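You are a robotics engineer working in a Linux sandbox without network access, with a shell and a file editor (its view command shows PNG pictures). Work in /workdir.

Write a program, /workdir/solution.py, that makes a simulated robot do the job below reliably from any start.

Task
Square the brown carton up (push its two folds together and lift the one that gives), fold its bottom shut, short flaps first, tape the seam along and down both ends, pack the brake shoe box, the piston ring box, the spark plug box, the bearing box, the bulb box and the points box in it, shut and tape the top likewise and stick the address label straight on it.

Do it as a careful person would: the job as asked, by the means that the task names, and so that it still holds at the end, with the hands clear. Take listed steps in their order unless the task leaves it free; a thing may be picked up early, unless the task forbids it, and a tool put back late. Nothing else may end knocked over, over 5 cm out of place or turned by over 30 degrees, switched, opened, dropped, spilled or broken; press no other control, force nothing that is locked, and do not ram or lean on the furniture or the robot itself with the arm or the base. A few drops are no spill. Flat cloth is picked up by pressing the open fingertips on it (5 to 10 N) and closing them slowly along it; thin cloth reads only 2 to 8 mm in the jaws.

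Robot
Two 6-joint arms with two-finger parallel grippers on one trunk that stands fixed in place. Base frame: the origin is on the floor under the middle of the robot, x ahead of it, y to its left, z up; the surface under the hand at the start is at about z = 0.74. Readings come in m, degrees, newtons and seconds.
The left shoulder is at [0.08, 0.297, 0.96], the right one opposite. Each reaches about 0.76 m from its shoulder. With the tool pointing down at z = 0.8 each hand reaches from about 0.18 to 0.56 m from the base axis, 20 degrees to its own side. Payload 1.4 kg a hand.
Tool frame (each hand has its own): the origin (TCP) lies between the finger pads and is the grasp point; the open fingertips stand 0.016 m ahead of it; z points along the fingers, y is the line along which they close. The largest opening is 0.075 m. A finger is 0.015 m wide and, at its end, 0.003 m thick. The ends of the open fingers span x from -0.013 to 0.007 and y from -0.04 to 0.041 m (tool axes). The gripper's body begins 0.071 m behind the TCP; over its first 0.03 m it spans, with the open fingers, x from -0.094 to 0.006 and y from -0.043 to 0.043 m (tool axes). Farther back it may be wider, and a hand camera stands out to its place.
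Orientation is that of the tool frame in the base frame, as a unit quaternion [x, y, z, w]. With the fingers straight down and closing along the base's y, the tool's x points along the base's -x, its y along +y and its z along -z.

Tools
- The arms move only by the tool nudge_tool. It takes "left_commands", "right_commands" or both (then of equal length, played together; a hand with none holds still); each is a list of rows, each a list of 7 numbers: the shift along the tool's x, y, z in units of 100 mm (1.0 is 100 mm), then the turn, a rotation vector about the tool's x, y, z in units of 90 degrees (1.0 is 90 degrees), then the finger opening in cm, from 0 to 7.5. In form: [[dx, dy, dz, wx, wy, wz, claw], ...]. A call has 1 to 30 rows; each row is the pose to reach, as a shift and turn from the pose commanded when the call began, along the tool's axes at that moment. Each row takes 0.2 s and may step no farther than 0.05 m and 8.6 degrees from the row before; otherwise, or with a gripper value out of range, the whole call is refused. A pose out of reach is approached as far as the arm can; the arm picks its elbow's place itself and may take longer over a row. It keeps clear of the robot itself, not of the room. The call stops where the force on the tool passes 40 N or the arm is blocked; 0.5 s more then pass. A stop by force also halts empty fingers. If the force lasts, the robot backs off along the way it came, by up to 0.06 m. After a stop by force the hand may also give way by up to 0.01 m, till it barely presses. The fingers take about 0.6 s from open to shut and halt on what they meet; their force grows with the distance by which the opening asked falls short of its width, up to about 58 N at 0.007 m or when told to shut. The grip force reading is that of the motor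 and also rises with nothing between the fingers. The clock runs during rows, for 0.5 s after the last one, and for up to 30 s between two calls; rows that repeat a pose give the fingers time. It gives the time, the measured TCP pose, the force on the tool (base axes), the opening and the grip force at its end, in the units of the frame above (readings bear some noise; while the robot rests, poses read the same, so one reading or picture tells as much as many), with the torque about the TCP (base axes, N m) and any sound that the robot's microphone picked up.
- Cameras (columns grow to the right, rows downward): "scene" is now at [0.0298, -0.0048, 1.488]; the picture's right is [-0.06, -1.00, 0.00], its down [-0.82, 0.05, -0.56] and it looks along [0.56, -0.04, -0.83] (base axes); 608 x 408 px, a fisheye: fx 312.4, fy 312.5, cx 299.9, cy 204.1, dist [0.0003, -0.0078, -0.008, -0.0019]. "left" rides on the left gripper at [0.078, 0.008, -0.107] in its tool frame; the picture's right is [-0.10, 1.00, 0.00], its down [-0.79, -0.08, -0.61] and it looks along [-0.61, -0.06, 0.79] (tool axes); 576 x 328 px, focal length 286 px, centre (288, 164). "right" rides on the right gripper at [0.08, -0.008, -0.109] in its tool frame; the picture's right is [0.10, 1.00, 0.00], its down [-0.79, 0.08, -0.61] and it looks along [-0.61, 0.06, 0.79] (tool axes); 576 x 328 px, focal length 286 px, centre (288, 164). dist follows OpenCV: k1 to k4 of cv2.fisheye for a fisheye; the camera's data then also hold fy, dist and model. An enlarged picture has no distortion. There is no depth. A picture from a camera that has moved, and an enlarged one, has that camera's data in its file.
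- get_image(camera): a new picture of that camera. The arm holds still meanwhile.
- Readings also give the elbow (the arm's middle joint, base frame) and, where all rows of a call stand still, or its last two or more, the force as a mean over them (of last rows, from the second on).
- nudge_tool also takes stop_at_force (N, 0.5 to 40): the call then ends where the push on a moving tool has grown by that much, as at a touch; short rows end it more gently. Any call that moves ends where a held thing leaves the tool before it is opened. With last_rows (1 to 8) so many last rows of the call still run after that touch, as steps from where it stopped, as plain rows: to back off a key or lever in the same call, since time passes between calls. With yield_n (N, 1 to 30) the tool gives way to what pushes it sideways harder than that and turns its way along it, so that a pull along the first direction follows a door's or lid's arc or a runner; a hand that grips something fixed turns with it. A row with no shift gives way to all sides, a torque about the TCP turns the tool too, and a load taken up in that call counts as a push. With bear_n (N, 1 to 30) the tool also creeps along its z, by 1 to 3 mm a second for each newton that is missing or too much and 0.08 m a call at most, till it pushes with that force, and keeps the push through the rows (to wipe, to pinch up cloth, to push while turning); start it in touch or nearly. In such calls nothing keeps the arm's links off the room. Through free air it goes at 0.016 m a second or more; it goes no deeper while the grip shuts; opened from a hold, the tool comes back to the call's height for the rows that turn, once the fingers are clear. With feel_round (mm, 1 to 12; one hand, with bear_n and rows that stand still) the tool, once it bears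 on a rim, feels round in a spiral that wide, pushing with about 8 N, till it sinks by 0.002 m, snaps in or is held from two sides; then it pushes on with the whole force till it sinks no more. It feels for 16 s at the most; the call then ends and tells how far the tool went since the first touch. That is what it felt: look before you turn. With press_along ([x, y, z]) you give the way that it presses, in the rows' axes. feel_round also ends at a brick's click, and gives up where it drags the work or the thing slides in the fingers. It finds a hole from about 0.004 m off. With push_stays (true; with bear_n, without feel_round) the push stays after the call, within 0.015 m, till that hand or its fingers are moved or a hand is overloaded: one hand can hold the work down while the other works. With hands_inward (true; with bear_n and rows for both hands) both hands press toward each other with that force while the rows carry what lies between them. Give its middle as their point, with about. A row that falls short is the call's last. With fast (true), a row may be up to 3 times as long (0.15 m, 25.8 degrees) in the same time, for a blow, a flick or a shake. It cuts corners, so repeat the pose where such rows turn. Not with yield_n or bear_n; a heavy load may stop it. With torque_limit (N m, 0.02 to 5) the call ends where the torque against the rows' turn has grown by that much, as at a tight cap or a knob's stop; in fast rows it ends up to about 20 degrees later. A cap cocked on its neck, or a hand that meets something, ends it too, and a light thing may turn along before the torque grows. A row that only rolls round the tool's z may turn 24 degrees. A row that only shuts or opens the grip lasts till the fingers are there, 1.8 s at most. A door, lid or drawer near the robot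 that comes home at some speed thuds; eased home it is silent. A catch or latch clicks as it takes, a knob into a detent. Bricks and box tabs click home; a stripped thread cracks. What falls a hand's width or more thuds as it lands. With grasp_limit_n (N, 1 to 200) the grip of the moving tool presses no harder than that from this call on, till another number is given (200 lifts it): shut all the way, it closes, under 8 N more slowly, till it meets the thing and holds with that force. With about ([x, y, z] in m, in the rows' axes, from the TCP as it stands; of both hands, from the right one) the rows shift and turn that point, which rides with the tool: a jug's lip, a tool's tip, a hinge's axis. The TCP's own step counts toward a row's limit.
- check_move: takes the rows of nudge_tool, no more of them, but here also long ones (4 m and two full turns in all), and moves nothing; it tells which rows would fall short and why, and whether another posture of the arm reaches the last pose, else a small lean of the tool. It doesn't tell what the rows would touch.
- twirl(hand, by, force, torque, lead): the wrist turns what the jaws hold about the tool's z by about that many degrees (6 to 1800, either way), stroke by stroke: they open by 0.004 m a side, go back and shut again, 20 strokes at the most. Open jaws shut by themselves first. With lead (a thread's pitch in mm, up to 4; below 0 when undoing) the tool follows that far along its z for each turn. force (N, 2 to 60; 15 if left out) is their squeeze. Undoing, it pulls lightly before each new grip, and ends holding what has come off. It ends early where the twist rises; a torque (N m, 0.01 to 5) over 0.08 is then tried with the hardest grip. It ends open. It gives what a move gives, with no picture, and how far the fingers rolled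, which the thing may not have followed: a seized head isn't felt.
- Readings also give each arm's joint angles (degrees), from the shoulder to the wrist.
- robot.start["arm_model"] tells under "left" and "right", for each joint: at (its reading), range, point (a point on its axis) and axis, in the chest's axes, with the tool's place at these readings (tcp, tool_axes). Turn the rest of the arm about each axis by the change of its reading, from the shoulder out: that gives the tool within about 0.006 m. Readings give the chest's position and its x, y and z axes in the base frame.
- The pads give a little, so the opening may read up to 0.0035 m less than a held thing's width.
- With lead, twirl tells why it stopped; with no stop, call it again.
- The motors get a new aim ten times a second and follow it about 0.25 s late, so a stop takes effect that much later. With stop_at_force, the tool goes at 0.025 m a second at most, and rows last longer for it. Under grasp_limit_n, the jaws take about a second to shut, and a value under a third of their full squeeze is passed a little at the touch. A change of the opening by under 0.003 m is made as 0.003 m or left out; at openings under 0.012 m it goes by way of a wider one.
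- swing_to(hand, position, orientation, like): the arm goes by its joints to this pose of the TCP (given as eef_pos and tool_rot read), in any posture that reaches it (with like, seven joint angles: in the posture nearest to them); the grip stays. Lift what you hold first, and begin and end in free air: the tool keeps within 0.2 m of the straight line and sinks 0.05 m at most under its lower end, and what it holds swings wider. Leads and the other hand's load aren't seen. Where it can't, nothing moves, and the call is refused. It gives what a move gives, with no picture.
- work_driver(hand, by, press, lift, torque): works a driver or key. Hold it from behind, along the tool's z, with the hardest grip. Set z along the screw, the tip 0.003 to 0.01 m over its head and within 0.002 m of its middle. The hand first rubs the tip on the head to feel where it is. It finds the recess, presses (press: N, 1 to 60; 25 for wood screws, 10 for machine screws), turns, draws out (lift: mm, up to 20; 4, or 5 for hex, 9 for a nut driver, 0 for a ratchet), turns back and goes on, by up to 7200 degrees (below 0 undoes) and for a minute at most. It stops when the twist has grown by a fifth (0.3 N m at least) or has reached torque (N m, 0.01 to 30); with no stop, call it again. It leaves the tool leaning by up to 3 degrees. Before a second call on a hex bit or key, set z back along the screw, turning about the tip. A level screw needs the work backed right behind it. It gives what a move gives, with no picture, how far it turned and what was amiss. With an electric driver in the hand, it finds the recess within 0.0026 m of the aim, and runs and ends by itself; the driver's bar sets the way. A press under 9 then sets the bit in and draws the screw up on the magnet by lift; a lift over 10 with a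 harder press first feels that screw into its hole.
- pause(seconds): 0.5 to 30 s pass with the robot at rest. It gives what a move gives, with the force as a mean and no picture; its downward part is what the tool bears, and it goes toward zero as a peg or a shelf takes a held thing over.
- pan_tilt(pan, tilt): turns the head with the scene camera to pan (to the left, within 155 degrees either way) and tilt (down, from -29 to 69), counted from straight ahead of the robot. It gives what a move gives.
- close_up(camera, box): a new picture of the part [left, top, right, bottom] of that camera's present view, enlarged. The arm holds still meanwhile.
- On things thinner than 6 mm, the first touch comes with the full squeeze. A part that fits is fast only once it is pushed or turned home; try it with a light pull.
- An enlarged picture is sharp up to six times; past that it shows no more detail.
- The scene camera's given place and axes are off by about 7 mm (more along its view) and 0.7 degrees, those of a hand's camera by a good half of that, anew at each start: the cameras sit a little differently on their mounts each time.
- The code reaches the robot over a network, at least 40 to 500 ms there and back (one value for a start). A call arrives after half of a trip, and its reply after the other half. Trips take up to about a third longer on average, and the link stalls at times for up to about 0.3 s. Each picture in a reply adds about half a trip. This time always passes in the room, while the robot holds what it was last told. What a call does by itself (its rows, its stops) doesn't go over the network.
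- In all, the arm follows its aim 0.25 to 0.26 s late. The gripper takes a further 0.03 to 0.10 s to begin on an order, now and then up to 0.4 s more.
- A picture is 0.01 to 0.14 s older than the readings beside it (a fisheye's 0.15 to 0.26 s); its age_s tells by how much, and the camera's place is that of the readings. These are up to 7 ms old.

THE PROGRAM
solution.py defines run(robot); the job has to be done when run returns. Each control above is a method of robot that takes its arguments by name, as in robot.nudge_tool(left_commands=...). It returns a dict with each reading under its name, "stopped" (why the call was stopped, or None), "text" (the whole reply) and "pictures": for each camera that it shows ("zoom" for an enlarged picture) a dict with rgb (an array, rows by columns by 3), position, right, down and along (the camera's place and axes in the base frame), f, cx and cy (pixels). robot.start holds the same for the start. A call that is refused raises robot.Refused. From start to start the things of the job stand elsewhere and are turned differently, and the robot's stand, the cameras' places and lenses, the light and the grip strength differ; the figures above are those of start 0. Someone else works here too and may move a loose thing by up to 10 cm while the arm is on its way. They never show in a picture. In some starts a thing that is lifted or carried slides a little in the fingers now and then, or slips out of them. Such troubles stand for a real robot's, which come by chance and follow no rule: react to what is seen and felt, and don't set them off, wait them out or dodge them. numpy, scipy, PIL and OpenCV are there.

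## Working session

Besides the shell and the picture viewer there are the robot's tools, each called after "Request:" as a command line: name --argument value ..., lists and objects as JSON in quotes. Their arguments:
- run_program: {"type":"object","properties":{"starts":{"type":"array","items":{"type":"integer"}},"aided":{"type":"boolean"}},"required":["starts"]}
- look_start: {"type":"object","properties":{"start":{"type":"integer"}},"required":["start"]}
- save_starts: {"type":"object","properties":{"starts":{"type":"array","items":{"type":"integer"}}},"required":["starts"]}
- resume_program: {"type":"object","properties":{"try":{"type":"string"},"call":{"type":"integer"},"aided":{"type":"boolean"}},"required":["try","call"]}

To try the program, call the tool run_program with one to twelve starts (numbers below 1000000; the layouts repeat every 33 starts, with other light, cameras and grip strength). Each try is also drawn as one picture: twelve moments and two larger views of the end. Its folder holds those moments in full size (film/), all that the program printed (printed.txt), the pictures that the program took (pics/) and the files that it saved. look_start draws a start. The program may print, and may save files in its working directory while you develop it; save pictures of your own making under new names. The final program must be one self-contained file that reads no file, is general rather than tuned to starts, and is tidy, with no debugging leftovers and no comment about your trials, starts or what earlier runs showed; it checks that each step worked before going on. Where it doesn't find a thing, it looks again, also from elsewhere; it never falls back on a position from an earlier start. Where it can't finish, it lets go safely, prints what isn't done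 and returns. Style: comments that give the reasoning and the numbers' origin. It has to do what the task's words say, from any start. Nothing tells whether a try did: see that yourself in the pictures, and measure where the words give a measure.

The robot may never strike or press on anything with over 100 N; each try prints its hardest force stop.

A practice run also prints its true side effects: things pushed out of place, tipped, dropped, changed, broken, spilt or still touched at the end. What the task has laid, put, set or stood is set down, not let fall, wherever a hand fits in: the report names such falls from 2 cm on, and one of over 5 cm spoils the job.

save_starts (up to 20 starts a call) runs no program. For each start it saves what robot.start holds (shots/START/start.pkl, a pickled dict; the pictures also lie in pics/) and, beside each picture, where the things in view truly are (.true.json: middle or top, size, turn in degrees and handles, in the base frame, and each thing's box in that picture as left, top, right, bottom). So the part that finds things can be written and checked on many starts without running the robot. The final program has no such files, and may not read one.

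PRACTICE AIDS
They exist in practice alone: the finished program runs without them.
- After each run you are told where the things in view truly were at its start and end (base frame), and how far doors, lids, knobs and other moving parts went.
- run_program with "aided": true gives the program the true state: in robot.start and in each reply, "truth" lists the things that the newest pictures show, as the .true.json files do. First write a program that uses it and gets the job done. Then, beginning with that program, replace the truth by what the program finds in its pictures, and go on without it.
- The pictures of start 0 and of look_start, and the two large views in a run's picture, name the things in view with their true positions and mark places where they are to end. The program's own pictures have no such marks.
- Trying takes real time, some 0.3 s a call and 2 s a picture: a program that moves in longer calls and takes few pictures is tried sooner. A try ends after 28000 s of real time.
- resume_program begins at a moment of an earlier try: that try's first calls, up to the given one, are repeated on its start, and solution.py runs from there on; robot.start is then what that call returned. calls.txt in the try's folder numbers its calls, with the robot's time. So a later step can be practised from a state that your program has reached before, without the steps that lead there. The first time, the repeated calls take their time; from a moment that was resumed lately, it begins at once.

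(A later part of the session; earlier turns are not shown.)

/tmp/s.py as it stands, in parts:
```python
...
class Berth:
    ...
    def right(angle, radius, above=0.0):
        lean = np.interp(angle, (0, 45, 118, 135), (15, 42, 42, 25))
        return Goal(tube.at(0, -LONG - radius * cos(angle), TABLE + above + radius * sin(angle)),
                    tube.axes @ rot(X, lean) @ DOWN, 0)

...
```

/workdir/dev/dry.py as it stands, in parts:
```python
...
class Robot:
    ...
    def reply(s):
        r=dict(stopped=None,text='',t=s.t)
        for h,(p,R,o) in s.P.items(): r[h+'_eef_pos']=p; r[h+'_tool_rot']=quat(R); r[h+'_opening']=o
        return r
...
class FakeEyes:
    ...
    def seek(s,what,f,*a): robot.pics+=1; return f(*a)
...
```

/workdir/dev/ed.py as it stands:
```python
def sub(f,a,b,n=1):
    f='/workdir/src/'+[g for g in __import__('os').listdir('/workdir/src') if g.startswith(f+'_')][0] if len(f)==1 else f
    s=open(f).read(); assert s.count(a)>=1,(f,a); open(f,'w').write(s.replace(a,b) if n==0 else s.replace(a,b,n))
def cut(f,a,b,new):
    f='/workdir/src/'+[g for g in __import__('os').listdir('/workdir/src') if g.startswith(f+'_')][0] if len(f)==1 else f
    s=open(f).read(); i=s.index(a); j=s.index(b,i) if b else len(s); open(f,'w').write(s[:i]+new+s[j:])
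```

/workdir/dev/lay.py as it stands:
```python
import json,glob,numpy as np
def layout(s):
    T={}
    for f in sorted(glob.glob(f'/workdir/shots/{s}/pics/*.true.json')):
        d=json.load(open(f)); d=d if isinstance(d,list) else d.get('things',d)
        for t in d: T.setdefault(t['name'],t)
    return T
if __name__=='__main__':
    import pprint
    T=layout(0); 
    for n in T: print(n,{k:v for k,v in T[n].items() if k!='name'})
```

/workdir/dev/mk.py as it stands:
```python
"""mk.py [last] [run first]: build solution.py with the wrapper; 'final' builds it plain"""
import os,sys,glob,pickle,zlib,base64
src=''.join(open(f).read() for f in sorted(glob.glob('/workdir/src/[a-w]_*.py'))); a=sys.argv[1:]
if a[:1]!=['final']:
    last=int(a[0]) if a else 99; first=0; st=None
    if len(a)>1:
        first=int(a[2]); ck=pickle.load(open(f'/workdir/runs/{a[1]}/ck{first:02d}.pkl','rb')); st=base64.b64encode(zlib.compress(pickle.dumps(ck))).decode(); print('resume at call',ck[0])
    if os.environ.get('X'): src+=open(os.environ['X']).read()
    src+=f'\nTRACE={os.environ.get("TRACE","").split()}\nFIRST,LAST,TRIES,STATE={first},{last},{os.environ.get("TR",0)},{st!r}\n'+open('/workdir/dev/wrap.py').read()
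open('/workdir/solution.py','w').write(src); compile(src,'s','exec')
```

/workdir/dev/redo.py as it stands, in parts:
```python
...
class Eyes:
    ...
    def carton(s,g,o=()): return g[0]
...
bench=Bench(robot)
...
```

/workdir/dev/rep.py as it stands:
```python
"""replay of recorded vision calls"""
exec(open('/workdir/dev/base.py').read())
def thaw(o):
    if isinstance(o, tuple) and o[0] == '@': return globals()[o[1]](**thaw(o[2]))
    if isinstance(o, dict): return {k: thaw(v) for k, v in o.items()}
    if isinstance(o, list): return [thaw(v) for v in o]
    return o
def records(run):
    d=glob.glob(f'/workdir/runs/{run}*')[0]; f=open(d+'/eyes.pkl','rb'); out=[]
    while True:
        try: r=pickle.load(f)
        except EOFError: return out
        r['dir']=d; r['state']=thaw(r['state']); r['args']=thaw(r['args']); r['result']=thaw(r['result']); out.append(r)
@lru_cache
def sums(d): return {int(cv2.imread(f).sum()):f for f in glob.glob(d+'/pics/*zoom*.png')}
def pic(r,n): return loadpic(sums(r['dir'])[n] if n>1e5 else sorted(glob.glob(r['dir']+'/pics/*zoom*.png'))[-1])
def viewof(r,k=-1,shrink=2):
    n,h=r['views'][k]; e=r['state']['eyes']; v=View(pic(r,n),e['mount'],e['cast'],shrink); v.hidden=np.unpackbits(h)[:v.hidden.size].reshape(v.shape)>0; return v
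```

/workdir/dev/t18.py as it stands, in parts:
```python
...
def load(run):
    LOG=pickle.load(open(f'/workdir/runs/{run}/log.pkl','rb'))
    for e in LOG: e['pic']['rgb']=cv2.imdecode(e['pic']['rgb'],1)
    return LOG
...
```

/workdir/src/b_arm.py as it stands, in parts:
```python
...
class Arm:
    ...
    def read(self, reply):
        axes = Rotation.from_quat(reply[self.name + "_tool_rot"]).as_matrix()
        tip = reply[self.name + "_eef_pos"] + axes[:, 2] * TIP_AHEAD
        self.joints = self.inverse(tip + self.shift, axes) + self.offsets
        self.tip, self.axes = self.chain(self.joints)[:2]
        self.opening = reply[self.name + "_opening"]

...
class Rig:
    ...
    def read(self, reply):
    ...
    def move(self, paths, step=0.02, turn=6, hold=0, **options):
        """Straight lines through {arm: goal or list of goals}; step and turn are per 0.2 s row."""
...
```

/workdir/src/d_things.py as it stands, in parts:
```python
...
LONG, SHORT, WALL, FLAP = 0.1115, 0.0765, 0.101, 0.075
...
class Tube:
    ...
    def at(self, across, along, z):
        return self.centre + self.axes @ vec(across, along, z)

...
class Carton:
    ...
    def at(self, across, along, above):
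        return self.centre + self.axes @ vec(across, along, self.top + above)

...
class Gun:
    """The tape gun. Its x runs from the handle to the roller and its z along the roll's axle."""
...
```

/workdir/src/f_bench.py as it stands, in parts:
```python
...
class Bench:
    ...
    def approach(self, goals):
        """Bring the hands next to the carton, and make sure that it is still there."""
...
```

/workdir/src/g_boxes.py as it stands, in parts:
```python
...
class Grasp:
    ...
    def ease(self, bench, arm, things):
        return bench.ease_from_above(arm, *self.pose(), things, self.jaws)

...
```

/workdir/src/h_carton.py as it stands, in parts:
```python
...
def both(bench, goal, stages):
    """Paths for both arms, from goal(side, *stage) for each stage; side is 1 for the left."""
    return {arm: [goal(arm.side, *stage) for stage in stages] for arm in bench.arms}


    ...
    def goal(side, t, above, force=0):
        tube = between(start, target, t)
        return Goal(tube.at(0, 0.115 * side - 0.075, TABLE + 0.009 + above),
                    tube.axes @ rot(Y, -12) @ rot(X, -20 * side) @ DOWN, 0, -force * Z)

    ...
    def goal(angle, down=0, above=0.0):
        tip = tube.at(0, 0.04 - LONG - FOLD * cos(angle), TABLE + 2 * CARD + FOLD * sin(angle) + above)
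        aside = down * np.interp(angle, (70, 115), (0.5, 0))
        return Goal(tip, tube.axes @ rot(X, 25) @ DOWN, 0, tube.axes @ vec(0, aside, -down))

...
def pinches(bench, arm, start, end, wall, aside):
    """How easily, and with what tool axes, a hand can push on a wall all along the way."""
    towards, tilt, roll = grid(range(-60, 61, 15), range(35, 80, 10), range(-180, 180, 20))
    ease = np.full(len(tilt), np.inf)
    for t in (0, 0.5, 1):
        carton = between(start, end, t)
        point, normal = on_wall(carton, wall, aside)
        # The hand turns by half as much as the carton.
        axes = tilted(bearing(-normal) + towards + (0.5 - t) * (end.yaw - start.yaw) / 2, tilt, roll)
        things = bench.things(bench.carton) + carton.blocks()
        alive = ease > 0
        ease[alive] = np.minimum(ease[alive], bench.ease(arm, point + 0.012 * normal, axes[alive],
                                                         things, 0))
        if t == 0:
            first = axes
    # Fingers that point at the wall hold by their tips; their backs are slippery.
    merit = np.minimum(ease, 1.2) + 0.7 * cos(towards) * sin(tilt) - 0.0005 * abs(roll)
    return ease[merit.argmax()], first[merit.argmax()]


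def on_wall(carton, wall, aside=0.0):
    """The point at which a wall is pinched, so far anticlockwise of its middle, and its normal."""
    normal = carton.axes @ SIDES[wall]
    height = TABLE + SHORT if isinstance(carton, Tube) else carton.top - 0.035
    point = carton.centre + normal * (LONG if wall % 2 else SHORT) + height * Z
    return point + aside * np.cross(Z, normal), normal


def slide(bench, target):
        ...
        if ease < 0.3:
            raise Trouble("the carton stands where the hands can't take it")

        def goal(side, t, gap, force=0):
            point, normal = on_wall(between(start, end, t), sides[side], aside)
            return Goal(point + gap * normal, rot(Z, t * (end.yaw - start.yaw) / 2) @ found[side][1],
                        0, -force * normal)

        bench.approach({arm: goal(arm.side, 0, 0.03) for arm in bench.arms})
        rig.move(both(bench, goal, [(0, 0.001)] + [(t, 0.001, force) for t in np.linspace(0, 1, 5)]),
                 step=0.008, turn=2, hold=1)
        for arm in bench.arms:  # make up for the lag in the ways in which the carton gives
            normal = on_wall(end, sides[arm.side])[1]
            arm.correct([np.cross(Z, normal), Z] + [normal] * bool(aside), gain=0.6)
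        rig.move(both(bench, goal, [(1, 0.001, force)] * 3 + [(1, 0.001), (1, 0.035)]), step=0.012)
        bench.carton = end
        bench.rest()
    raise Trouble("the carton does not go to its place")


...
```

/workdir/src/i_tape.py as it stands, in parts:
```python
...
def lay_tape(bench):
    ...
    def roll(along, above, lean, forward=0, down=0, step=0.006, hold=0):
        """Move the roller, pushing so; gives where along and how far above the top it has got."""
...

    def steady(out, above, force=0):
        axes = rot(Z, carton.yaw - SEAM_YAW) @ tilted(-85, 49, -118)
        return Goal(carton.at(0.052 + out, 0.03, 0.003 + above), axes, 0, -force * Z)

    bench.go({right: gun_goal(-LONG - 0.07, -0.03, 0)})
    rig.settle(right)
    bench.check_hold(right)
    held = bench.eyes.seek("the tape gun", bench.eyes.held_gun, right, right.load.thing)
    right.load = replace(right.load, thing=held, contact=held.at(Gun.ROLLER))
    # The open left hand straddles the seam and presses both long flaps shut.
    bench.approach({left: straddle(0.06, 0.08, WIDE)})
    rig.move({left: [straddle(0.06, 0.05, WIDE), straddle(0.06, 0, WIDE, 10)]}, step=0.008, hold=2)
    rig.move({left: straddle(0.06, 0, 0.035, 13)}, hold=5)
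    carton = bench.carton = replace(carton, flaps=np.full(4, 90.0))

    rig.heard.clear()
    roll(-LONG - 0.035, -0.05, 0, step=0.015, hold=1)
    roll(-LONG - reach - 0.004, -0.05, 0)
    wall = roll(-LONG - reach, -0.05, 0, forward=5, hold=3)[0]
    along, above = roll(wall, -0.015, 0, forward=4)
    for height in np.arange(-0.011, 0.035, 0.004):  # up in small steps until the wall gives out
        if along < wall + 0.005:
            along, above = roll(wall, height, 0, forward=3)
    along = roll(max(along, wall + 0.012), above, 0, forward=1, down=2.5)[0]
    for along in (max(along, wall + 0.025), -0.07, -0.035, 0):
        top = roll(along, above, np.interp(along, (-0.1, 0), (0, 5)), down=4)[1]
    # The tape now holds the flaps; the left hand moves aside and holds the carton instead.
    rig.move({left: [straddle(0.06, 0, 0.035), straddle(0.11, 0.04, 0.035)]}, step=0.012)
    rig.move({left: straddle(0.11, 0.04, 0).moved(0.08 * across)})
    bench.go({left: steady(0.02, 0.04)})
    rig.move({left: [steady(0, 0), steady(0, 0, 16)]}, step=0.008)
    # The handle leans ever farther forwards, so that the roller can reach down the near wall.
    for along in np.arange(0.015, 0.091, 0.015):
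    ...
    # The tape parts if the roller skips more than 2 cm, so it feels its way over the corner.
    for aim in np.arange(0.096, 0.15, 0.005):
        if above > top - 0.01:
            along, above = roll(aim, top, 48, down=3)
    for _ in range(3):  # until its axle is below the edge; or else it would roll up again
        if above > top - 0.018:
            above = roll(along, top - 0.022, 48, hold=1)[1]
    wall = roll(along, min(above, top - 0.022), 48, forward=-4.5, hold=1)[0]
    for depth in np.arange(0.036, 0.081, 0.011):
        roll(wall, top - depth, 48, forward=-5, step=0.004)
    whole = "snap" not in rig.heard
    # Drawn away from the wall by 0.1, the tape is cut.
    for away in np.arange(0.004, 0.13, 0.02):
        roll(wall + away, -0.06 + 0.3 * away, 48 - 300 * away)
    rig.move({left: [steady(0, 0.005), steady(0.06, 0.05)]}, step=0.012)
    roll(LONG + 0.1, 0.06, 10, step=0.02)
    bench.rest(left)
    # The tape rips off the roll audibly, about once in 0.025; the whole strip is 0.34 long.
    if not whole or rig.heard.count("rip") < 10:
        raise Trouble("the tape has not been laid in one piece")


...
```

```bash
cd /workdir; T=1 W=190 dev/l 080 0 770 | grep -v " e\[.*r[012] | " ; dev/l 080 771 | grep -v "^[0-9]* [0-9.]* *$"
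```

```text
716 1252.9 ===== 11 folding the long top flaps real 2
716 1252.9 > slide
717 1252.9 carton Carton [0.408 0.034 7. 2.438 -2.5 90. 2.5 90.] T[0.566 0.057 0.792] y7 t90 ltf=90 rtf=88
721 1262.5 carton Carton [0.408 0.034 6.75 2.438 -2.5 90. 3.75 90.] T[0.566 0.057 0.792] y7 t90 ltf=90 rtf=88
722 1266.4 l [0.438 0.117 0.799] e[-3 -2 -9] r1 F2 r [0.373 -0.055 0.803] e[-4 -1 -5] r1 F2 | T[0.526 0.131 0.792] y42 t90 ltf=90 rtf=88
725 1275.1 carton Carton [0.408 0.025 41.75 3.188 -2.5 90. 2.5 90.] T[0.525 0.131 0.792] y42 t90 ltf=90 rtf=88
731 1286.4 carton Carton [0.408 0.026 41.75 3. -1.25 90. 1.25 90.] T[0.525 0.131 0.792] y42 t90 ltf=90 rtf=88
732 1290.2 l [0.396 0.117 0.809] e[0 -4 1] r1 F2 r [0.427 -0.062 0.812] e[3 0 4] r1 F2 | T[0.449 0.179 0.792] y74 t90 ltf=90 rtf=88
735 1296.9 carton Carton [0.404 0.028 74. 1.875 -2.5 90. 0. 90.] T[0.449 0.179 0.792] y74 t90 ltf=90 rtf=88
740 1307.5 carton Carton [0.404 0.028 73.75 2.25 -2.5 90. 0. 90.] T[0.449 0.179 0.792] y74 t90 ltf=90 rtf=88
741 1310.5 l [0.49 0.084 0.809] e[3 4 1] r2 F2 r [0.332 -0.021 0.809] e[-1 -1 1] r1 F2 | T[0.483 0.172 0.792] y64 t90 ltf=90 rtf=88
745 1320.2 carton Carton [0.413 0.031 63.5 2.812 -2.5 90. 0. 90.] T[0.485 0.17 0.792] y63 t90 ltf=90 rtf=88
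745 1320.2 > break_long_flaps
747 1326.0 l [0.475 0.146 0.875] e[1 0 1] r1 o74.9 r [0.356 -0.086 0.874] e[1 0 1] r1 o74.5 | T[0.485 0.17 0.792] y63 t90 ltf=90 rtf=88
748 1326.0 carton Carton [0.413 0.031 63.5 2.625 -1.25 90. 0. 90.] T[0.485 0.17 0.792] y63 t90 ltf=90 rtf=88
749 1327.7 l [0.462 0.126 0.861] e[-1 0 -8] r1 o74.9 r [0.359 -0.067 0.869] e[-7 -1 -1] r0 o74.5 | T[0.485 0.17 0.792] y63 t90 ltf=90 rtf=88
750 1328.7 l [0.457 0.115 0.872] e[-2 0 3] r1 F4 o74.5 r [0.366 -0.055 0.872] e[-5 0 2] r1 F4 o74.5 | T[0.483 0.171 0.792] y64 t90 btf=8 ftf=11 ltf=90 rtf=88
751 1329.9 l [0.445 0.09 0.876] e[-4 -7 6] r3 F7 o74.5 r [0.379 -0.034 0.879] e[0 3 9] r3 F7 o74.5 | T[0.483 0.171 0.792] y64 t90 btf=27 ftf=30 ltf=90 rtf=88
752 1331.1 l [0.439 0.081 0.873] e[-1 2 3] r2 F10 o74.9 r [0.386 -0.02 0.872] e[-2 -1 3] r3 F10 o74.9 | T[0.482 0.17 0.792] y64 t90 btf=42 ftf=38 ltf=90 rtf=88
753 1332.7 l [0.439 0.075 0.867] e[1 3 15] r3 F7 o74.9 r [0.391 -0.013 0.865] e[0 0 13] r4 F7 o74.5 | T[0.483 0.17 0.792] y64 t90 btf=56 ftf=51 ltf=90 rtf=89
754 1334.0 l [0.443 0.069 0.852] e[7 -1 6] r3 F6 o74.9 r [0.393 -0.008 0.856] e[0 2 10] r4 F6 o74.9 | T[0.483 0.17 0.792] y64 t90 btf=69 ftf=70 ltf=90 rtf=89
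756 1339.9 l [0.47 0.143 0.875] e[-4 -3 -19] r1 o74.9 r [0.354 -0.084 0.87] e[-1 3 -23] r1 o74.5 | T[0.483 0.17 0.792] y64 t90 btf=37 ftf=38 ltf=90 rtf=88
758 1344.2 carton Carton [0.413 0.03 63. 2.812 35. 90. 38.75 90.] T[0.483 0.17 0.792] y64 t90 btf=37 ftf=38 ltf=90 rtf=88
758 1344.2 > press_long_flaps
761 1350.1 carton Carton [0.413 0.03 63. 2.812 36.25 90. 38.75 80.] T[0.483 0.17 0.792] y64 t90 btf=37 ftf=38 ltf=90 rtf=88
762 1353.1 l [0.426 0.061 0.844] e[2 8 -3] r2 F7 r [0.392 -0.002 0.847] e[-9 -8 0] r3 F7 | T[0.483 0.17 0.792] y64 t90 btf=90 ftf=90 ltf=90 rtf=90
766 1364.0 carton Carton [0.413 0.03 63. 2.812 51.25 90. 50. 90.] T[0.483 0.17 0.792] y64 t90 btf=51 ftf=51 ltf=90 rtf=89
766 1364.0 ===== 12 taping the top real 151
766 1364.0 > slide
767 1364.0 carton Carton [0.413 0.03 63. 2.812 51.25 90. 50. 80.] T[0.483 0.17 0.792] y64 t90 btf=51 ftf=51 ltf=90 rtf=89
768 1364.0 gun [0.311 -0.281 0.769] y-59 err [-4. -6. 0.] 0
768 1364.0 > move_gun
768 1364.0 > take_gun False
770 1377.6 gun None
772 1381.8 gun [0.311 -0.28 0.769] y-58 err [-4. -5. 0.] 0
774 1387.2 r [0.269 -0.238 0.786] e[2 1 3] r1 o59.7 
775 1388.2 r [0.267 -0.239 0.784] e[0 0 1] r1 o59.7 
776 1390.0 r [0.267 -0.238 0.747] e[0 1 -1] r1 o59.7 
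777 1391.0 r [0.267 -0.238 0.747] e[0 0 -1] r1 o59.7 
778 1393.0 r [0.267 -0.239 0.747] e[0 0 -1] r1 o21.8 
779 1395.0 r [0.338 -0.431 0.838] e[-4 -3 -7] r1 o21.8 
781 1397.3 r [0.34 -0.429 0.797] e[3 0 3] r1 o21.8 
782 1398.3 r [0.338 -0.429 0.795] e[1 0 1] r1 o21.8 
783 1399.9 r [0.336 -0.429 0.772] e[0 0 1] r1 o21.8 
784 1400.9 r [0.334 -0.429 0.768] e[-2 0 1] r0 o21.8 
785 1403.5 r [0.334 -0.429 0.768] e[-3 0 1] r0 o50.7 
786 1404.9 r [0.275 -0.235 0.818] e[-8 -2 -7] r1 o50.7 
788 1408.9 gun [0.317 -0.282 0.769] y-66 err [-5. -6. 0.] 0
788 1408.9 > take_gun True
790 1413.9 gun None
792 1419.0 gun [0.317 -0.282 0.769] y-66 err [-5. -6. 0.] 0
794 1425.2 r [0.284 -0.245 0.785] e[0 1 2] r1 o59.7 
795 1426.2 r [0.284 -0.245 0.783] e[0 1 0] r1 o59.7 
796 1428.0 r [0.285 -0.245 0.748] e[1 1 0] r1 o59.7 
797 1429.0 r [0.283 -0.246 0.747] e[-1 0 -1] r1 o59.7 
798 1431.0 r [0.284 -0.246 0.747] e[0 0 -1] r0 o21.8 
799 1432.9 r [0.324 -0.436 0.841] e[-4 -5 -3] r1 o21.8 
799 1432.9 > lay_tape
800 1432.9 carton Carton [0.413 0.03 63. 2.812 51.25 90. 50. 80.] T[0.483 0.17 0.792] y64 t90 btf=51 ftf=51 ltf=90 rtf=89
803 1443.7 r [0.572 -0.052 0.814] e[-2 0 1] r1 o21.8 
804 1444.7 r [0.574 -0.051 0.814] e[0 1 1] r1 o21.8 
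805 1444.7 held gun True roller moved [-19. 9. -2.] ('origin err', array([-2., 2., -8.]), 'handle err', array([7., 1., -7.]))
807 1450.1 l [0.359 0.058 0.926] e[0 1 0] r0 o74.9 
808 1450.1 carton Carton [0.413 0.03 64. 2.438 51.25 90. 51.25 80.] T[0.483 0.17 0.792] y64 t90 btf=51 ftf=51 ltf=90 rtf=89
809 1453.8 l [0.356 0.061 0.848] e[-3 3 2] r1 F10 o74.5 
810 1455.6 l [0.358 0.063 0.847] e[-1 6 1] r1 F13 o36.3 
811 1457.0 r [0.546 -0.039 0.782] e[3 -2 -11] r1 o21.8 
812 1458.2 r [0.53 -0.03 0.789] e[2 -2 -4] r1 o21.8 
813 1460.2 ! heard: rip
813 1460.2 r [0.513 -0.022 0.79] e[-11 4 -3] r3 F5 o21.8 
814 1462.2 ! heard: rip
814 1462.2 r [0.515 -0.022 0.823] e[1 -1 -5] r1 F4 o21.8 
815 1463.0 r [0.516 -0.022 0.83] e[2 -1 -2] r0 F3 o21.8 
816 1463.7 r [0.516 -0.022 0.835] e[2 -1 -1] r0 F3 o21.8 
817 1464.5 r [0.515 -0.021 0.841] e[1 0 1] r1 F3 o21.8 
818 1465.3 r [0.51 -0.016 0.85] e[-4 5 6] r1 F3 o21.8 
819 1466.5 r [0.512 -0.02 0.847] e[9 -4 -3] r1 F3 o21.8 
820 1467.7 r [0.512 -0.022 0.844] e[21 -13 -6] r3 F4 o21.8 
821 1469.1 ! heard: rip
821 1469.1 r [0.511 -0.023 0.845] e[36 -21 -6] r7 F4 o21.8 
822 1471.1 ! heard: rip
822 1471.1 r [0.445 0.02 0.852] e[2 5 2] r1 F4 o21.8 
823 1473.1 ! heard: rip
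823 1473.1 r [0.412 0.033 0.852] e[0 2 2] r1 F4 o21.8 
824 1475.9 l [0.318 0.077 0.883] e[3 -3 -3] r1 o35.5 
825 1477.2 l [0.35 0.15 0.88] e[-1 -2 -6] r1 
827 1484.6 l [0.412 0.095 0.845] e[3 5 -1] r2 F16 
828 1486.6 ! heard: rip
828 1486.6 r [0.395 0.039 0.851] e[-4 2 -1] r1 F4 o21.8 
829 1488.6 ! heard: rip
829 1488.6 r [0.383 0.044 0.85] e[-3 0 -1] r1 F4 o21.8 
830 1490.6 r [0.37 0.05 0.849] e[-3 -1 -1] r1 F4 o21.8 
831 1492.7 ! heard: rip
831 1492.7 r [0.354 0.054 0.847] e[-5 -3 -2] r1 F4 o21.8 
832 1494.7 ! heard: rip
832 1494.7 r [0.346 0.063 0.846] e[0 -2 -1] r1 F4 o21.8 
833 1496.8 ! heard: rip
833 1496.8 r [0.332 0.071 0.845] e[-1 -1 -1] r1 F4 o21.8 
834 1498.0 r [0.329 0.071 0.845] e[2 -3 0] r2 F3 o21.8 
835 1498.8 r [0.324 0.075 0.845] e[1 -1 0] r1 F3 o21.8 
836 1499.6 r [0.319 0.078 0.845] e[0 -1 0] r1 F3 o21.8 
837 1500.4 r [0.314 0.081 0.845] e[0 0 0] r1 F3 o21.8 
838 1501.2 r [0.31 0.083 0.844] e[1 0 0] r1 F3 o21.8 
839 1502.0 r [0.297 0.088 0.833] e[-8 3 -12] r1 F3 o21.8 
840 1503.5 r [0.298 0.096 0.825] e[1 7 3] r0 o21.8 
841 1504.7 ! heard: rip
841 1504.7 r [0.302 0.09 0.826] e[5 1 3] r1 F4 o21.8 
842 1506.1 r [0.303 0.09 0.815] e[2 3 7] r1 F5 o21.8 
843 1507.3 ! heard: rip
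843 1507.3 r [0.302 0.09 0.8] e[2 3 3] r1 F5 o21.8 
844 1508.5 ! heard: rip
844 1508.5 r [0.302 0.09 0.789] e[1 2 2] r1 F5 o21.8 
845 1509.7 ! heard: snap, rip
845 1509.7 r [0.302 0.088 0.776] e[1 1 1] r1 F5 o21.8 
846 1510.8 ! heard: rip
846 1510.8 r [0.301 0.088 0.764] e[0 0 0] r1 F5 o21.8 
847 1512.2 r [0.297 0.087 0.775] e[0 -2 -10] r1 o21.8 
848 1513.4 r [0.28 0.091 0.782] e[0 -7 -8] r1 o21.8 
849 1514.6 r [0.261 0.105 0.792] e[-1 -2 -4] r1 o21.8 
850 1515.8 r [0.244 0.115 0.798] e[0 -2 -4] r1 o21.8 
851 1516.8 r [0.226 0.127 0.807] e[0 1 -1] r1 o21.8 
852 1517.8 ! heard: snap
852 1517.8 r [0.207 0.136 0.814] e[-1 2 0] r0 o21.8 
853 1518.7 r [0.19 0.145 0.819] e[0 1 -2] r1 o21.8 
854 1521.9 l [0.436 0.144 0.895] e[-1 0 -1] r1 
855 1523.5 r [0.221 0.132 0.903] e[-3 5 0] r0 o21.8 
856 1527.7 PRINT Stopped: the tape has not been laid in one piece. Not done: taping the top, sticking on the label, putting the tape gun back
856 1527.7 END real 462
```

View /workdir/runs/080_start0/film.png

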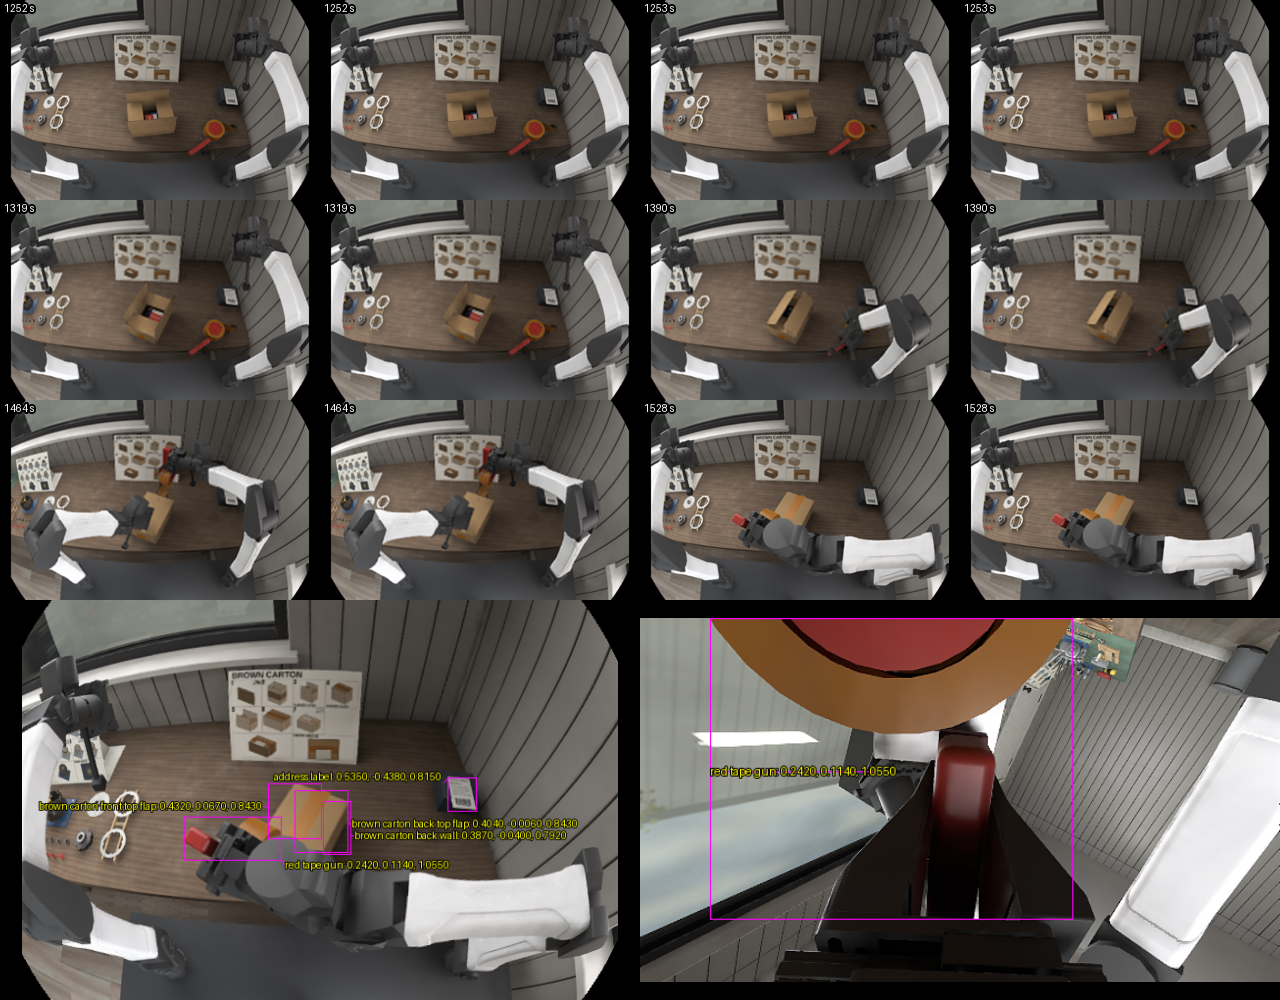

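```bash
cd /workdir; dev/l 076 425 490 | sed 's/ o21.8//; s/! heard//' | cut -d' ' -f1,3- | paste -sd'|' | fold -w 4000; grep -n "snap" runs/*/log.txt runs/*/printed.txt | cut -c1-110 | tail -n 30; cat /tmp/dry2.txt | cut -c1-200
```

```text
425 held gun True roller moved [-21. 8. -2.] ('origin err', array([-2., 1., -8.]), 'handle err', array([7., 2., -7.]))|427 l [0.357 0.048 1.001] e[-1 1 1] r0 o74.9 |428 carton Carton [0.413 0.024 70.25 -3. 47.5 80. 53.75 78.75] T[0.415 0.027 0.866] y70 t90|429 l [0.355 0.049 0.922] e[-3 2 2] r1 F10 o74.5 |430 l [0.358 0.054 0.92] e[-1 7 0] r2 F13 o36.3 |431 r [0.55 -0.025 0.853] e[-2 0 -14] r1 |432 r [0.536 -0.021 0.858] e[-1 -2 -9] r1 |433 r [0.519 -0.015 0.862] e[-13 3 -5] r3 F5 |434 : rip|434 r [0.52 -0.014 0.893] e[0 -1 -9] r1 F4 |435 r [0.521 -0.015 0.902] e[1 -2 -4] r1 F3 |436 r [0.521 -0.014 0.911] e[2 -1 1] r1 F3 |437 r [0.519 -0.012 0.918] e[-1 2 4] r1 F3 |438 r [0.517 -0.01 0.921] e[-3 3 3] r1 F3 |439 r [0.513 -0.008 0.926] e[-7 5 4] r2 F3 |440 : rip|440 r [0.497 -0.004 0.926] e[-12 5 1] r2 F3 |441 r [0.497 -0.005 0.926] e[0 0 0] r1 F4 |442 : rip|442 r [0.489 -0.001 0.926] e[9 -3 0] r1 F4 |443 : rip|443 r [0.454 0.012 0.926] e[6 -2 0] r1 F4 |444 : rip|444 r [0.418 0.025 0.926] e[3 -1 0] r1 F4 |445 l [0.316 0.062 0.957] e[4 -3 -3] r1 o35.5 |446 l [0.341 0.138 0.957] e[1 -1 -3] r0 |448 l [0.407 0.09 0.919] e[2 5 -1] r1 F16 |449 : rip|449 r [0.397 0.031 0.925] e[-4 0 -1] r0 F4 |450 r [0.385 0.035 0.924] e[-1 -1 -1] r1 F4 |451 : rip|451 r [0.371 0.042 0.923] e[-2 0 -1] r1 F4 |452 : rip|452 r [0.358 0.046 0.921] e[0 -1 -1] r1 F4 |453 : rip|453 r [0.34 0.049 0.92] e[-4 -3 -2] r1 F4 |454 : rip|454 r [0.33 0.056 0.919] e[0 -2 -1] r1 F4 |455 r [0.323 0.062 0.919] e[-2 3 0] r1 F3 |456 r [0.319 0.063 0.919] e[-1 2 0] r1 F3 |457 r [0.316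 0.064 0.919] e[0 1 0] r1 F3 |458 r [0.312 0.064 0.919] e[1 -1 0] r1 F3 |459 r [0.307 0.064 0.919] e[1 -2 0] r1 F3 |460 r [0.297 0.069 0.913] e[-4 1 -5] r1 F3 |461 r [0.291 0.068 0.902] e[-6 -2 -17] r2 F3 |462 r [0.296 0.08 0.904] e[4 8 7] r1 |463 r [0.294 0.076 0.897] e[2 4 0] r0 |464 : rip|464 r [0.296 0.07 0.896] e[4 -2 -1] r1 F4 |465 r [0.298 0.072 0.892] e[1 1 9] r1 F5 |466 : rip|466 r [0.298 0.072 0.876] e[1 1 4] r1 F5 |467 : rip|467 r [0.297 0.071 0.863] e[1 1 2] r1 F5 |468 r [0.297 0.071 0.851] e[1 0 1] r1 F5 |469 r [0.297 0.071 0.838] e[1 0 -1] r2 F5 |470 r [0.291 0.065 0.844] e[-2 -6 -14] r1 |471 r [0.275 0.075 0.855] e[1 -4 -9] r1 |472 r [0.255 0.085 0.865] e[0 -1 -5] r1 |473 r [0.236 0.092 0.873] e[0 0 -3] r1 |474 r [0.216 0.101 0.88] e[-2 1 -2] r1 |475 : snap|475 r [0.2 0.109 0.887] e[1 3 -1] r1 |476 r [0.179 0.114 0.893] e[-1 1 -1] r0 |477 l [0.424 0.141 0.969] e[-2 0 -1] r1 |478 r [0.215 0.104 0.981] e[-2 4 4] r1 |482 r [0.332 -0.436 0.797] e[2 1 3] r0 |483 r [0.331 -0.436 0.795] e[1 0 1] r0 |484 r [0.331 -0.436 0.771] e[1 0 0] r0 |485 r [0.329 -0.438 0.767] e[-1 -1 0] r1 |486 r [0.329 -0.437 0.767] e[-1 -1 0] r1 o50.7 |487 r [0.278 -0.247 0.827] e[-5 -3 -7] r1 o50.7 |489 carton Carton [0.414 0.022 69.5 -1.875 90. 90. 90. 90.] T[0.415 0.023 0.866] y70 t90|489 ===== 7 laying the carton down real 324|490 carton Carton [0.414 0.021 69.5 -1.5 87.5 78.75 87.5 77.5] T[0.415 0.023 0.866] y70 t90|490 > slide
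runs/075_start0/log.txt:118:501  790.6    !  heard: snap, rip
runs/075_start0/log.txt:143:523  805.1    !  heard: snap
runs/076_start0/log.txt:97:475  798.1    !  heard: snap
runs/080_start0/log.txt:126:845 1509.7    !  heard: snap, rip
runs/080_start0/log.txt:135:852 1517.8    !  heard: snap
runs/032_start6/printed.txt:13:  NOTE 293.8 ['heard: snap, rip']
runs/034_start6/printed.txt:22:  NOTE 340.8 ['heard: snap']
runs/035_start6/printed.txt:21:  NOTE 341.7 ['heard: snap']
== start 0 0.243 -0.533
   making room  {} l:poi(-2,22) >0.43,0.38 l:spa(-2,40) >0.42,0.45 l:pis(18,22) >0.31,0.43
   squaring the carton  {'rgun': -0.003, 'lean': (2, 'right', [0.44, 0.13, 0.85], 'miss 0')}
   folding the long bottom flaps  {'arms': 0.005}
   taping the bottom TROUBLE the tape has not been laid in one piece ['>0.34,-0.33']
== start 1 0.293 -0.633
   making room  {} l:spa(-2,40) >0.42,0.38 l:poi(-2,22) >0.42,0.30 l:bul(2,35) >0.33,0.30 l:pis(18,22) >0.50,0.32
   folding the long bottom flaps  {'arms': 0.005}
   taping the bottom TROUBLE the tape has not been laid in one piece ['>0.38,-0.33']
== start 3 0.243 -0.633
   making room  {} l:bea(-2,22) >0.42,0.38 l:bul(-2,35) >0.33,0.38 l:spa(-2,40,l-7,s0) >0.43,0.30 l:poi(26,14) >0.31,0.30 l:pis(38,22) >0.60,0.28
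   folding the long bottom flaps  {'arms': 0.005}
   taping the bottom TROUBLE the tape has not been laid in one piece ['>0.33,-0.44']
== start 6 0.243 -0.583
   making room  {} l:pis(-2,22) >0.45,0.35 l:bea(50,22) >0.48,0.44
   squaring the carton  {'rgun': -0.003}
   folding the long bottom flaps  {'arms': 0.005}
   taping the bottom TROUBLE the tape has not been laid in one piece ['>0.33,-0.41']
== start 7 0.343 -0.583
   making room  {} l:pis(-2,22) >0.38,0.38 l:spa(-2,40) >0.40,0.29 l:poi(46,14) >0.55,0.33
   squaring the carton  {'rgun': 0.003, 'lean': (3, 'right', [0.47, 0.08, 0.86], 'miss 0')}
   folding the long bottom flaps  {'arms': 0.005}
   taping the bottom TROUBLE the tape has not been laid in one piece ['>0.43,-0.35']
== start 9 0.243 -0.483
   making room  {} l:poi(10,22) >0.37,0.38 l:bea(-2,22) >0.43,0.44 l:pis(14,22) >0.30,0.44
   squaring the carton  {'rgun': -0.003, 'lean': (9, 'right', [0.44, 0.18, 0.85], 'miss 0')}
   folding the long bottom flaps  {'arms': 0.005}
   taping the bottom TROUBLE the tape has not been laid in one piece ['>0.38,-0.28']
== start 10 0.293 -0.483
   making room  {} l:bra(-2,40) >0.41,0.43 l:poi(2,22) >0.51,0.44 l:pis(-2,22) >0.35,0.52
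   squaring the carton  {'rgun': 0.002, 'lean': (9, 'right', [0.44, 0.18, 0.85], 'miss 0')}
   folding the long bottom flaps  {'arms': 0.005}
   taping the bottom TROUBLE the tape has not been laid in one piece ['>0.45,-0.26']
== start 13 0.243 -0.583
   making room  {} l:bea(-2,22) >0.36,0.35 l:bul(-2,35) >0.36,0.44 l:pis(-2,22) >0.52,0.35 l:poi(10,22) >0.54,0.44
   squaring the carton  {'rgun': -0.003}
   folding the long bottom flaps  {'arms': 0.005}
   taping the bottom TROUBLE the tape has not been laid in one piece ['>0.33,-0.41']
```

```bash
cd /workdir/dev; cat > /tmp/e.py <<'E'
exec(open('/workdir/dev/ed.py').read())
sub('i', """    along = roll(max(along, wall + 0.012), above, 0, forward=1, down=2.5)[0]
""", """    for _ in range(3):  # pressed down before its axle is over the top, it would catch
        if along < wall + reach:
            above += 0.002
            along = roll(max(along, wall + reach), above, 0, forward=1.5)[0]
    along = roll(along, above, 0, forward=1, down=2.5)[0]
""")
sub('i', """    for depth in np.arange(0.036, 0.081, 0.011):
""", """    for depth in (0.036, 0.048, 0.06):  # any deeper, and the gun's frame lifts the roller off
""")
sub('i', "the whole strip is 0.34 long.\n    if not whole or rig.heard.count(\"rip\") < 10:", "the whole strip is 0.33 long.\n    if not whole or rig.heard.count(\"rip\") < 9:")
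sub('h', "both(bench, goal, [(0, 0.001)] + [(t, 0.001, force) for t in np.linspace(0, 1, 5)])", "both(bench, goal, [(0, 0)] + [(t, 0, force) for t in np.linspace(0, 1, 5)])")
sub('h', "[(1, 0.001, force)] * 3 + [(1, 0.001), (1, 0.035)]", "[(1, 0, force)] * 3 + [(1, 0), (1, 0.03)]")
sub('h', "bench.approach({arm: goal(arm.side, 0, 0.03) for arm in bench.arms})\n        rig.move(both(bench, goal, [(0, 0)]", "bench.approach({arm: goal(arm.side, 0, 0.025) for arm in bench.arms})\n        rig.move(both(bench, goal, [(0, 0)]")
sub('h', '''    """The point at which a wall is pinched, so far anticlockwise of its middle, and its normal."""''', '''    """Where fingertips touch a wall, so far anticlockwise of its middle, and its outer normal."""''')
sub('h', "    point = carton.centre + normal * (LONG if wall % 2 else SHORT) + height * Z", "    point = carton.centre + normal * ((LONG if wall % 2 else SHORT) + 0.005) + height * Z")
sub('h', "bench.ease(arm, point + 0.012 * normal,", "bench.ease(arm, point + 0.007 * normal,")
E
python /tmp/e.py; sed -i "s/r=dict(stopped=None,text='',t=s.t)/r=dict(stopped=None,text='heard: rip',t=s.t)/" dry.py
python redo.py 080 768 'g=r["result"]; print(gun_ease(bench,g,True,bench.things(g)), gun_ease(bench,g,True,bench.things(bench.items[GUN])), bench.items[GUN].origin,yaw_of(bench.items[GUN])); t,a=gun_grasps(g,True,[15]); q=bench.right.inverse(t,a); print(q,bench.rig.gaps(bench.right,q,bench.things(bench.items[GUN]),.06).T, bench.right.inverse(t+.06*Z,a)); bench.items[GUN]=g; p=parking_place(bench); print(p.origin,yaw_of(p),gun_ease(bench,p,True,bench.things(g)))'; dev/l 076 2>/dev/null | head -0; ./l 076 0 418 | grep gun
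```

```text
[-2.374] [-2.374] [ 0.319 -0.287  0.769] -66.3125
[[ 38.198  17.973 148.91   14.816 105.815 -83.019]] [[ 0.006  0.198  0.401  0.712  0.875  0.124  0.204  0.127  0.123  0.146  0.225 -0.014  0.154  0.078  0.402]] [[ 38.198   3.352 145.084  33.263 105.815 -83.019]]
[ 0.322 -0.28   0.769] -65.0 [1.075]
389 643.3 gun [0.425 -0.287 0.769] y6 err [-3. -5. 0.] 0
389 643.3 > move_gun
389 643.3 > take_gun False
391 658.7 gun [0.425 -0.287 0.769] y6 err [-3. -5. 0.] 0
406 686.1 gun [0.319 -0.287 0.769] y-66 err [-5. -6. 0.] -0
406 686.1 > take_gun True
408 691.1 gun None
410 696.1 gun [0.32 -0.287 0.769] y-66 err [-4. -6. 0.] 0
```

```bash
cd /workdir/dev; cat > /tmp/e.py <<'E'
exec(open('/workdir/dev/ed.py').read())
sub('i', """    held = bench.eyes.seek("the tape gun", bench.eyes.held_gun, right, right.load.thing)
    right.load = replace(right.load, thing=held, contact=held.at(Gun.ROLLER))
""", """    # In this posture the wrist is some degrees off its reading, which is 2 cm at the roller.
    gripped = right.load
    held = bench.eyes.seek("the tape gun", bench.eyes.held_gun, right, gripped.thing)
    right.load = replace(gripped, thing=held, contact=held.at(Gun.ROLLER))
""")
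sub('i', """    roll(LONG + 0.1, 0.06, 10, step=0.02)
""", """    roll(LONG + 0.1, 0.06, 10, step=0.02)
    right.load = gripped
""")
E
python /tmp/e.py; TR=1 python mk.py 15 080_start0 12;  (Q=1 timeout 3000 python dry.py 0 1 3 6 7 9 10 13 > /tmp/dry2.txt 2>&1 &)
```

```text
resume at call 766
```

Request:
resume_program --try "080_start0" --call 766 --aided true

```text
start 0: the program ran to its end; ended at 1697 s after 172 calls; force stops 0; side effects: none; picture: runs/081_start0/film.png
truly, at the start (base frame, m): brown carton middle [0.344, 0.078, 0.742], turned -83.0 degrees; brake shoe box middle [0.569, 0.407, 0.758], turned 79.0 degrees; brown carton inside top [0.299, 0.073, 0.818], turned -83.0 degrees; piston ring box middle [0.601, 0.225, 0.749], turned -52.0 degrees; spark plug box middle [0.479, 0.257, 0.753], turned 71.0 degrees; bearing box middle [0.683, 0.36, 0.751], turned 177.0 degrees; bulb box middle [0.35, 0.361, 0.759], turned -169.0 degrees; points box middle [0.346, 0.254, 0.752], turned 110.0 degrees; address label middle [0.535, -0.438, 0.815], turned -96.0 degrees; brown carton back bottom flap middle [0.273, -0.081, 0.751], turned to 0.0 degrees (shut 90.0, open 0.0); brown carton back wall middle [0.361, -0.071, 0.751], turned to 178.0 degrees (shut 90.0, open 0.0); brown carton front bottom flap middle [0.255, 0.068, 0.742], turned to 0.0 degrees (shut 90.0, open 0.0); brown carton left bottom flap middle [0.255, 0.103, 0.748], turned to 0.0 degrees (shut 90.0, open 0.0); brown carton left wall middle [0.339, 0.113, 0.748], turned to 2.0 degrees (shut 90.0, open 0.0); brown carton back top flap middle [0.449, -0.06, 0.751], turned to 0.0 degrees (shut 90.0, open 0.0); brown carton left top flap middle [0.424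, 0.123, 0.748], turned to 0.0 degrees (shut 90.0, open 0.0)
truly, at the end (base frame, m): brown carton middle [0.388, 0.102, 0.792], turned 16.0 degrees; address label middle [0.409, 0.002, 0.845], turned -75.0 degrees; red tape gun middle [0.426, -0.285, 0.769], turned 4.0 degrees; label feeder middle [0.561, -0.441, 0.777], turned -97.0 degrees; brown carton back top flap middle [0.426, -0.007, 0.843], turned to 90.2 degrees (shut 90.0, open 0.0); brown carton back wall middle [0.437, -0.043, 0.792], turned to 92.5 degrees (shut 90.0, open 0.0)
truly, parts that move: brown carton back bottom flap turns from 90 (shut) to 0 (open) degrees: 0 at the start, 0 to 0 on the way, 0 at the end; brown carton back wall turns from 90 (shut) to 0 (open) degrees: 178 at the start, 92.5 to 178 on the way, 92.5 at the end; brown carton front bottom flap turns from 90 (shut) to 0 (open) degrees: 0 at the start, 0 to 90.1 on the way, 90 at the end; brown carton left bottom flap turns from 90 (shut) to 0 (open) degrees: 0 at the start, 0 to 0 on the way, 0 at the end; brown carton left wall turns from 90 (shut) to 0 (open) degrees: 2 at the start, 2 to 87.5 on the way, 87.5 at the end; brown carton back top flap turns from 90 (shut) to 0 (open) degrees: 0 at the start, -0.4 to 90.3 on the way, 90.2 at the end; brown carton left top flap turns from 90 (shut) to 0 (open) degrees: 0 at the start, 0 to 90.1 on the way, 89.9 at the end; brown carton right top flap turns from 90 (shut) to 0 (open) degrees: 88.1 at the start, 88 to 90.1 on the way, 89.9 at the end
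Done.
calls 938 t 1697.0 real 735
```

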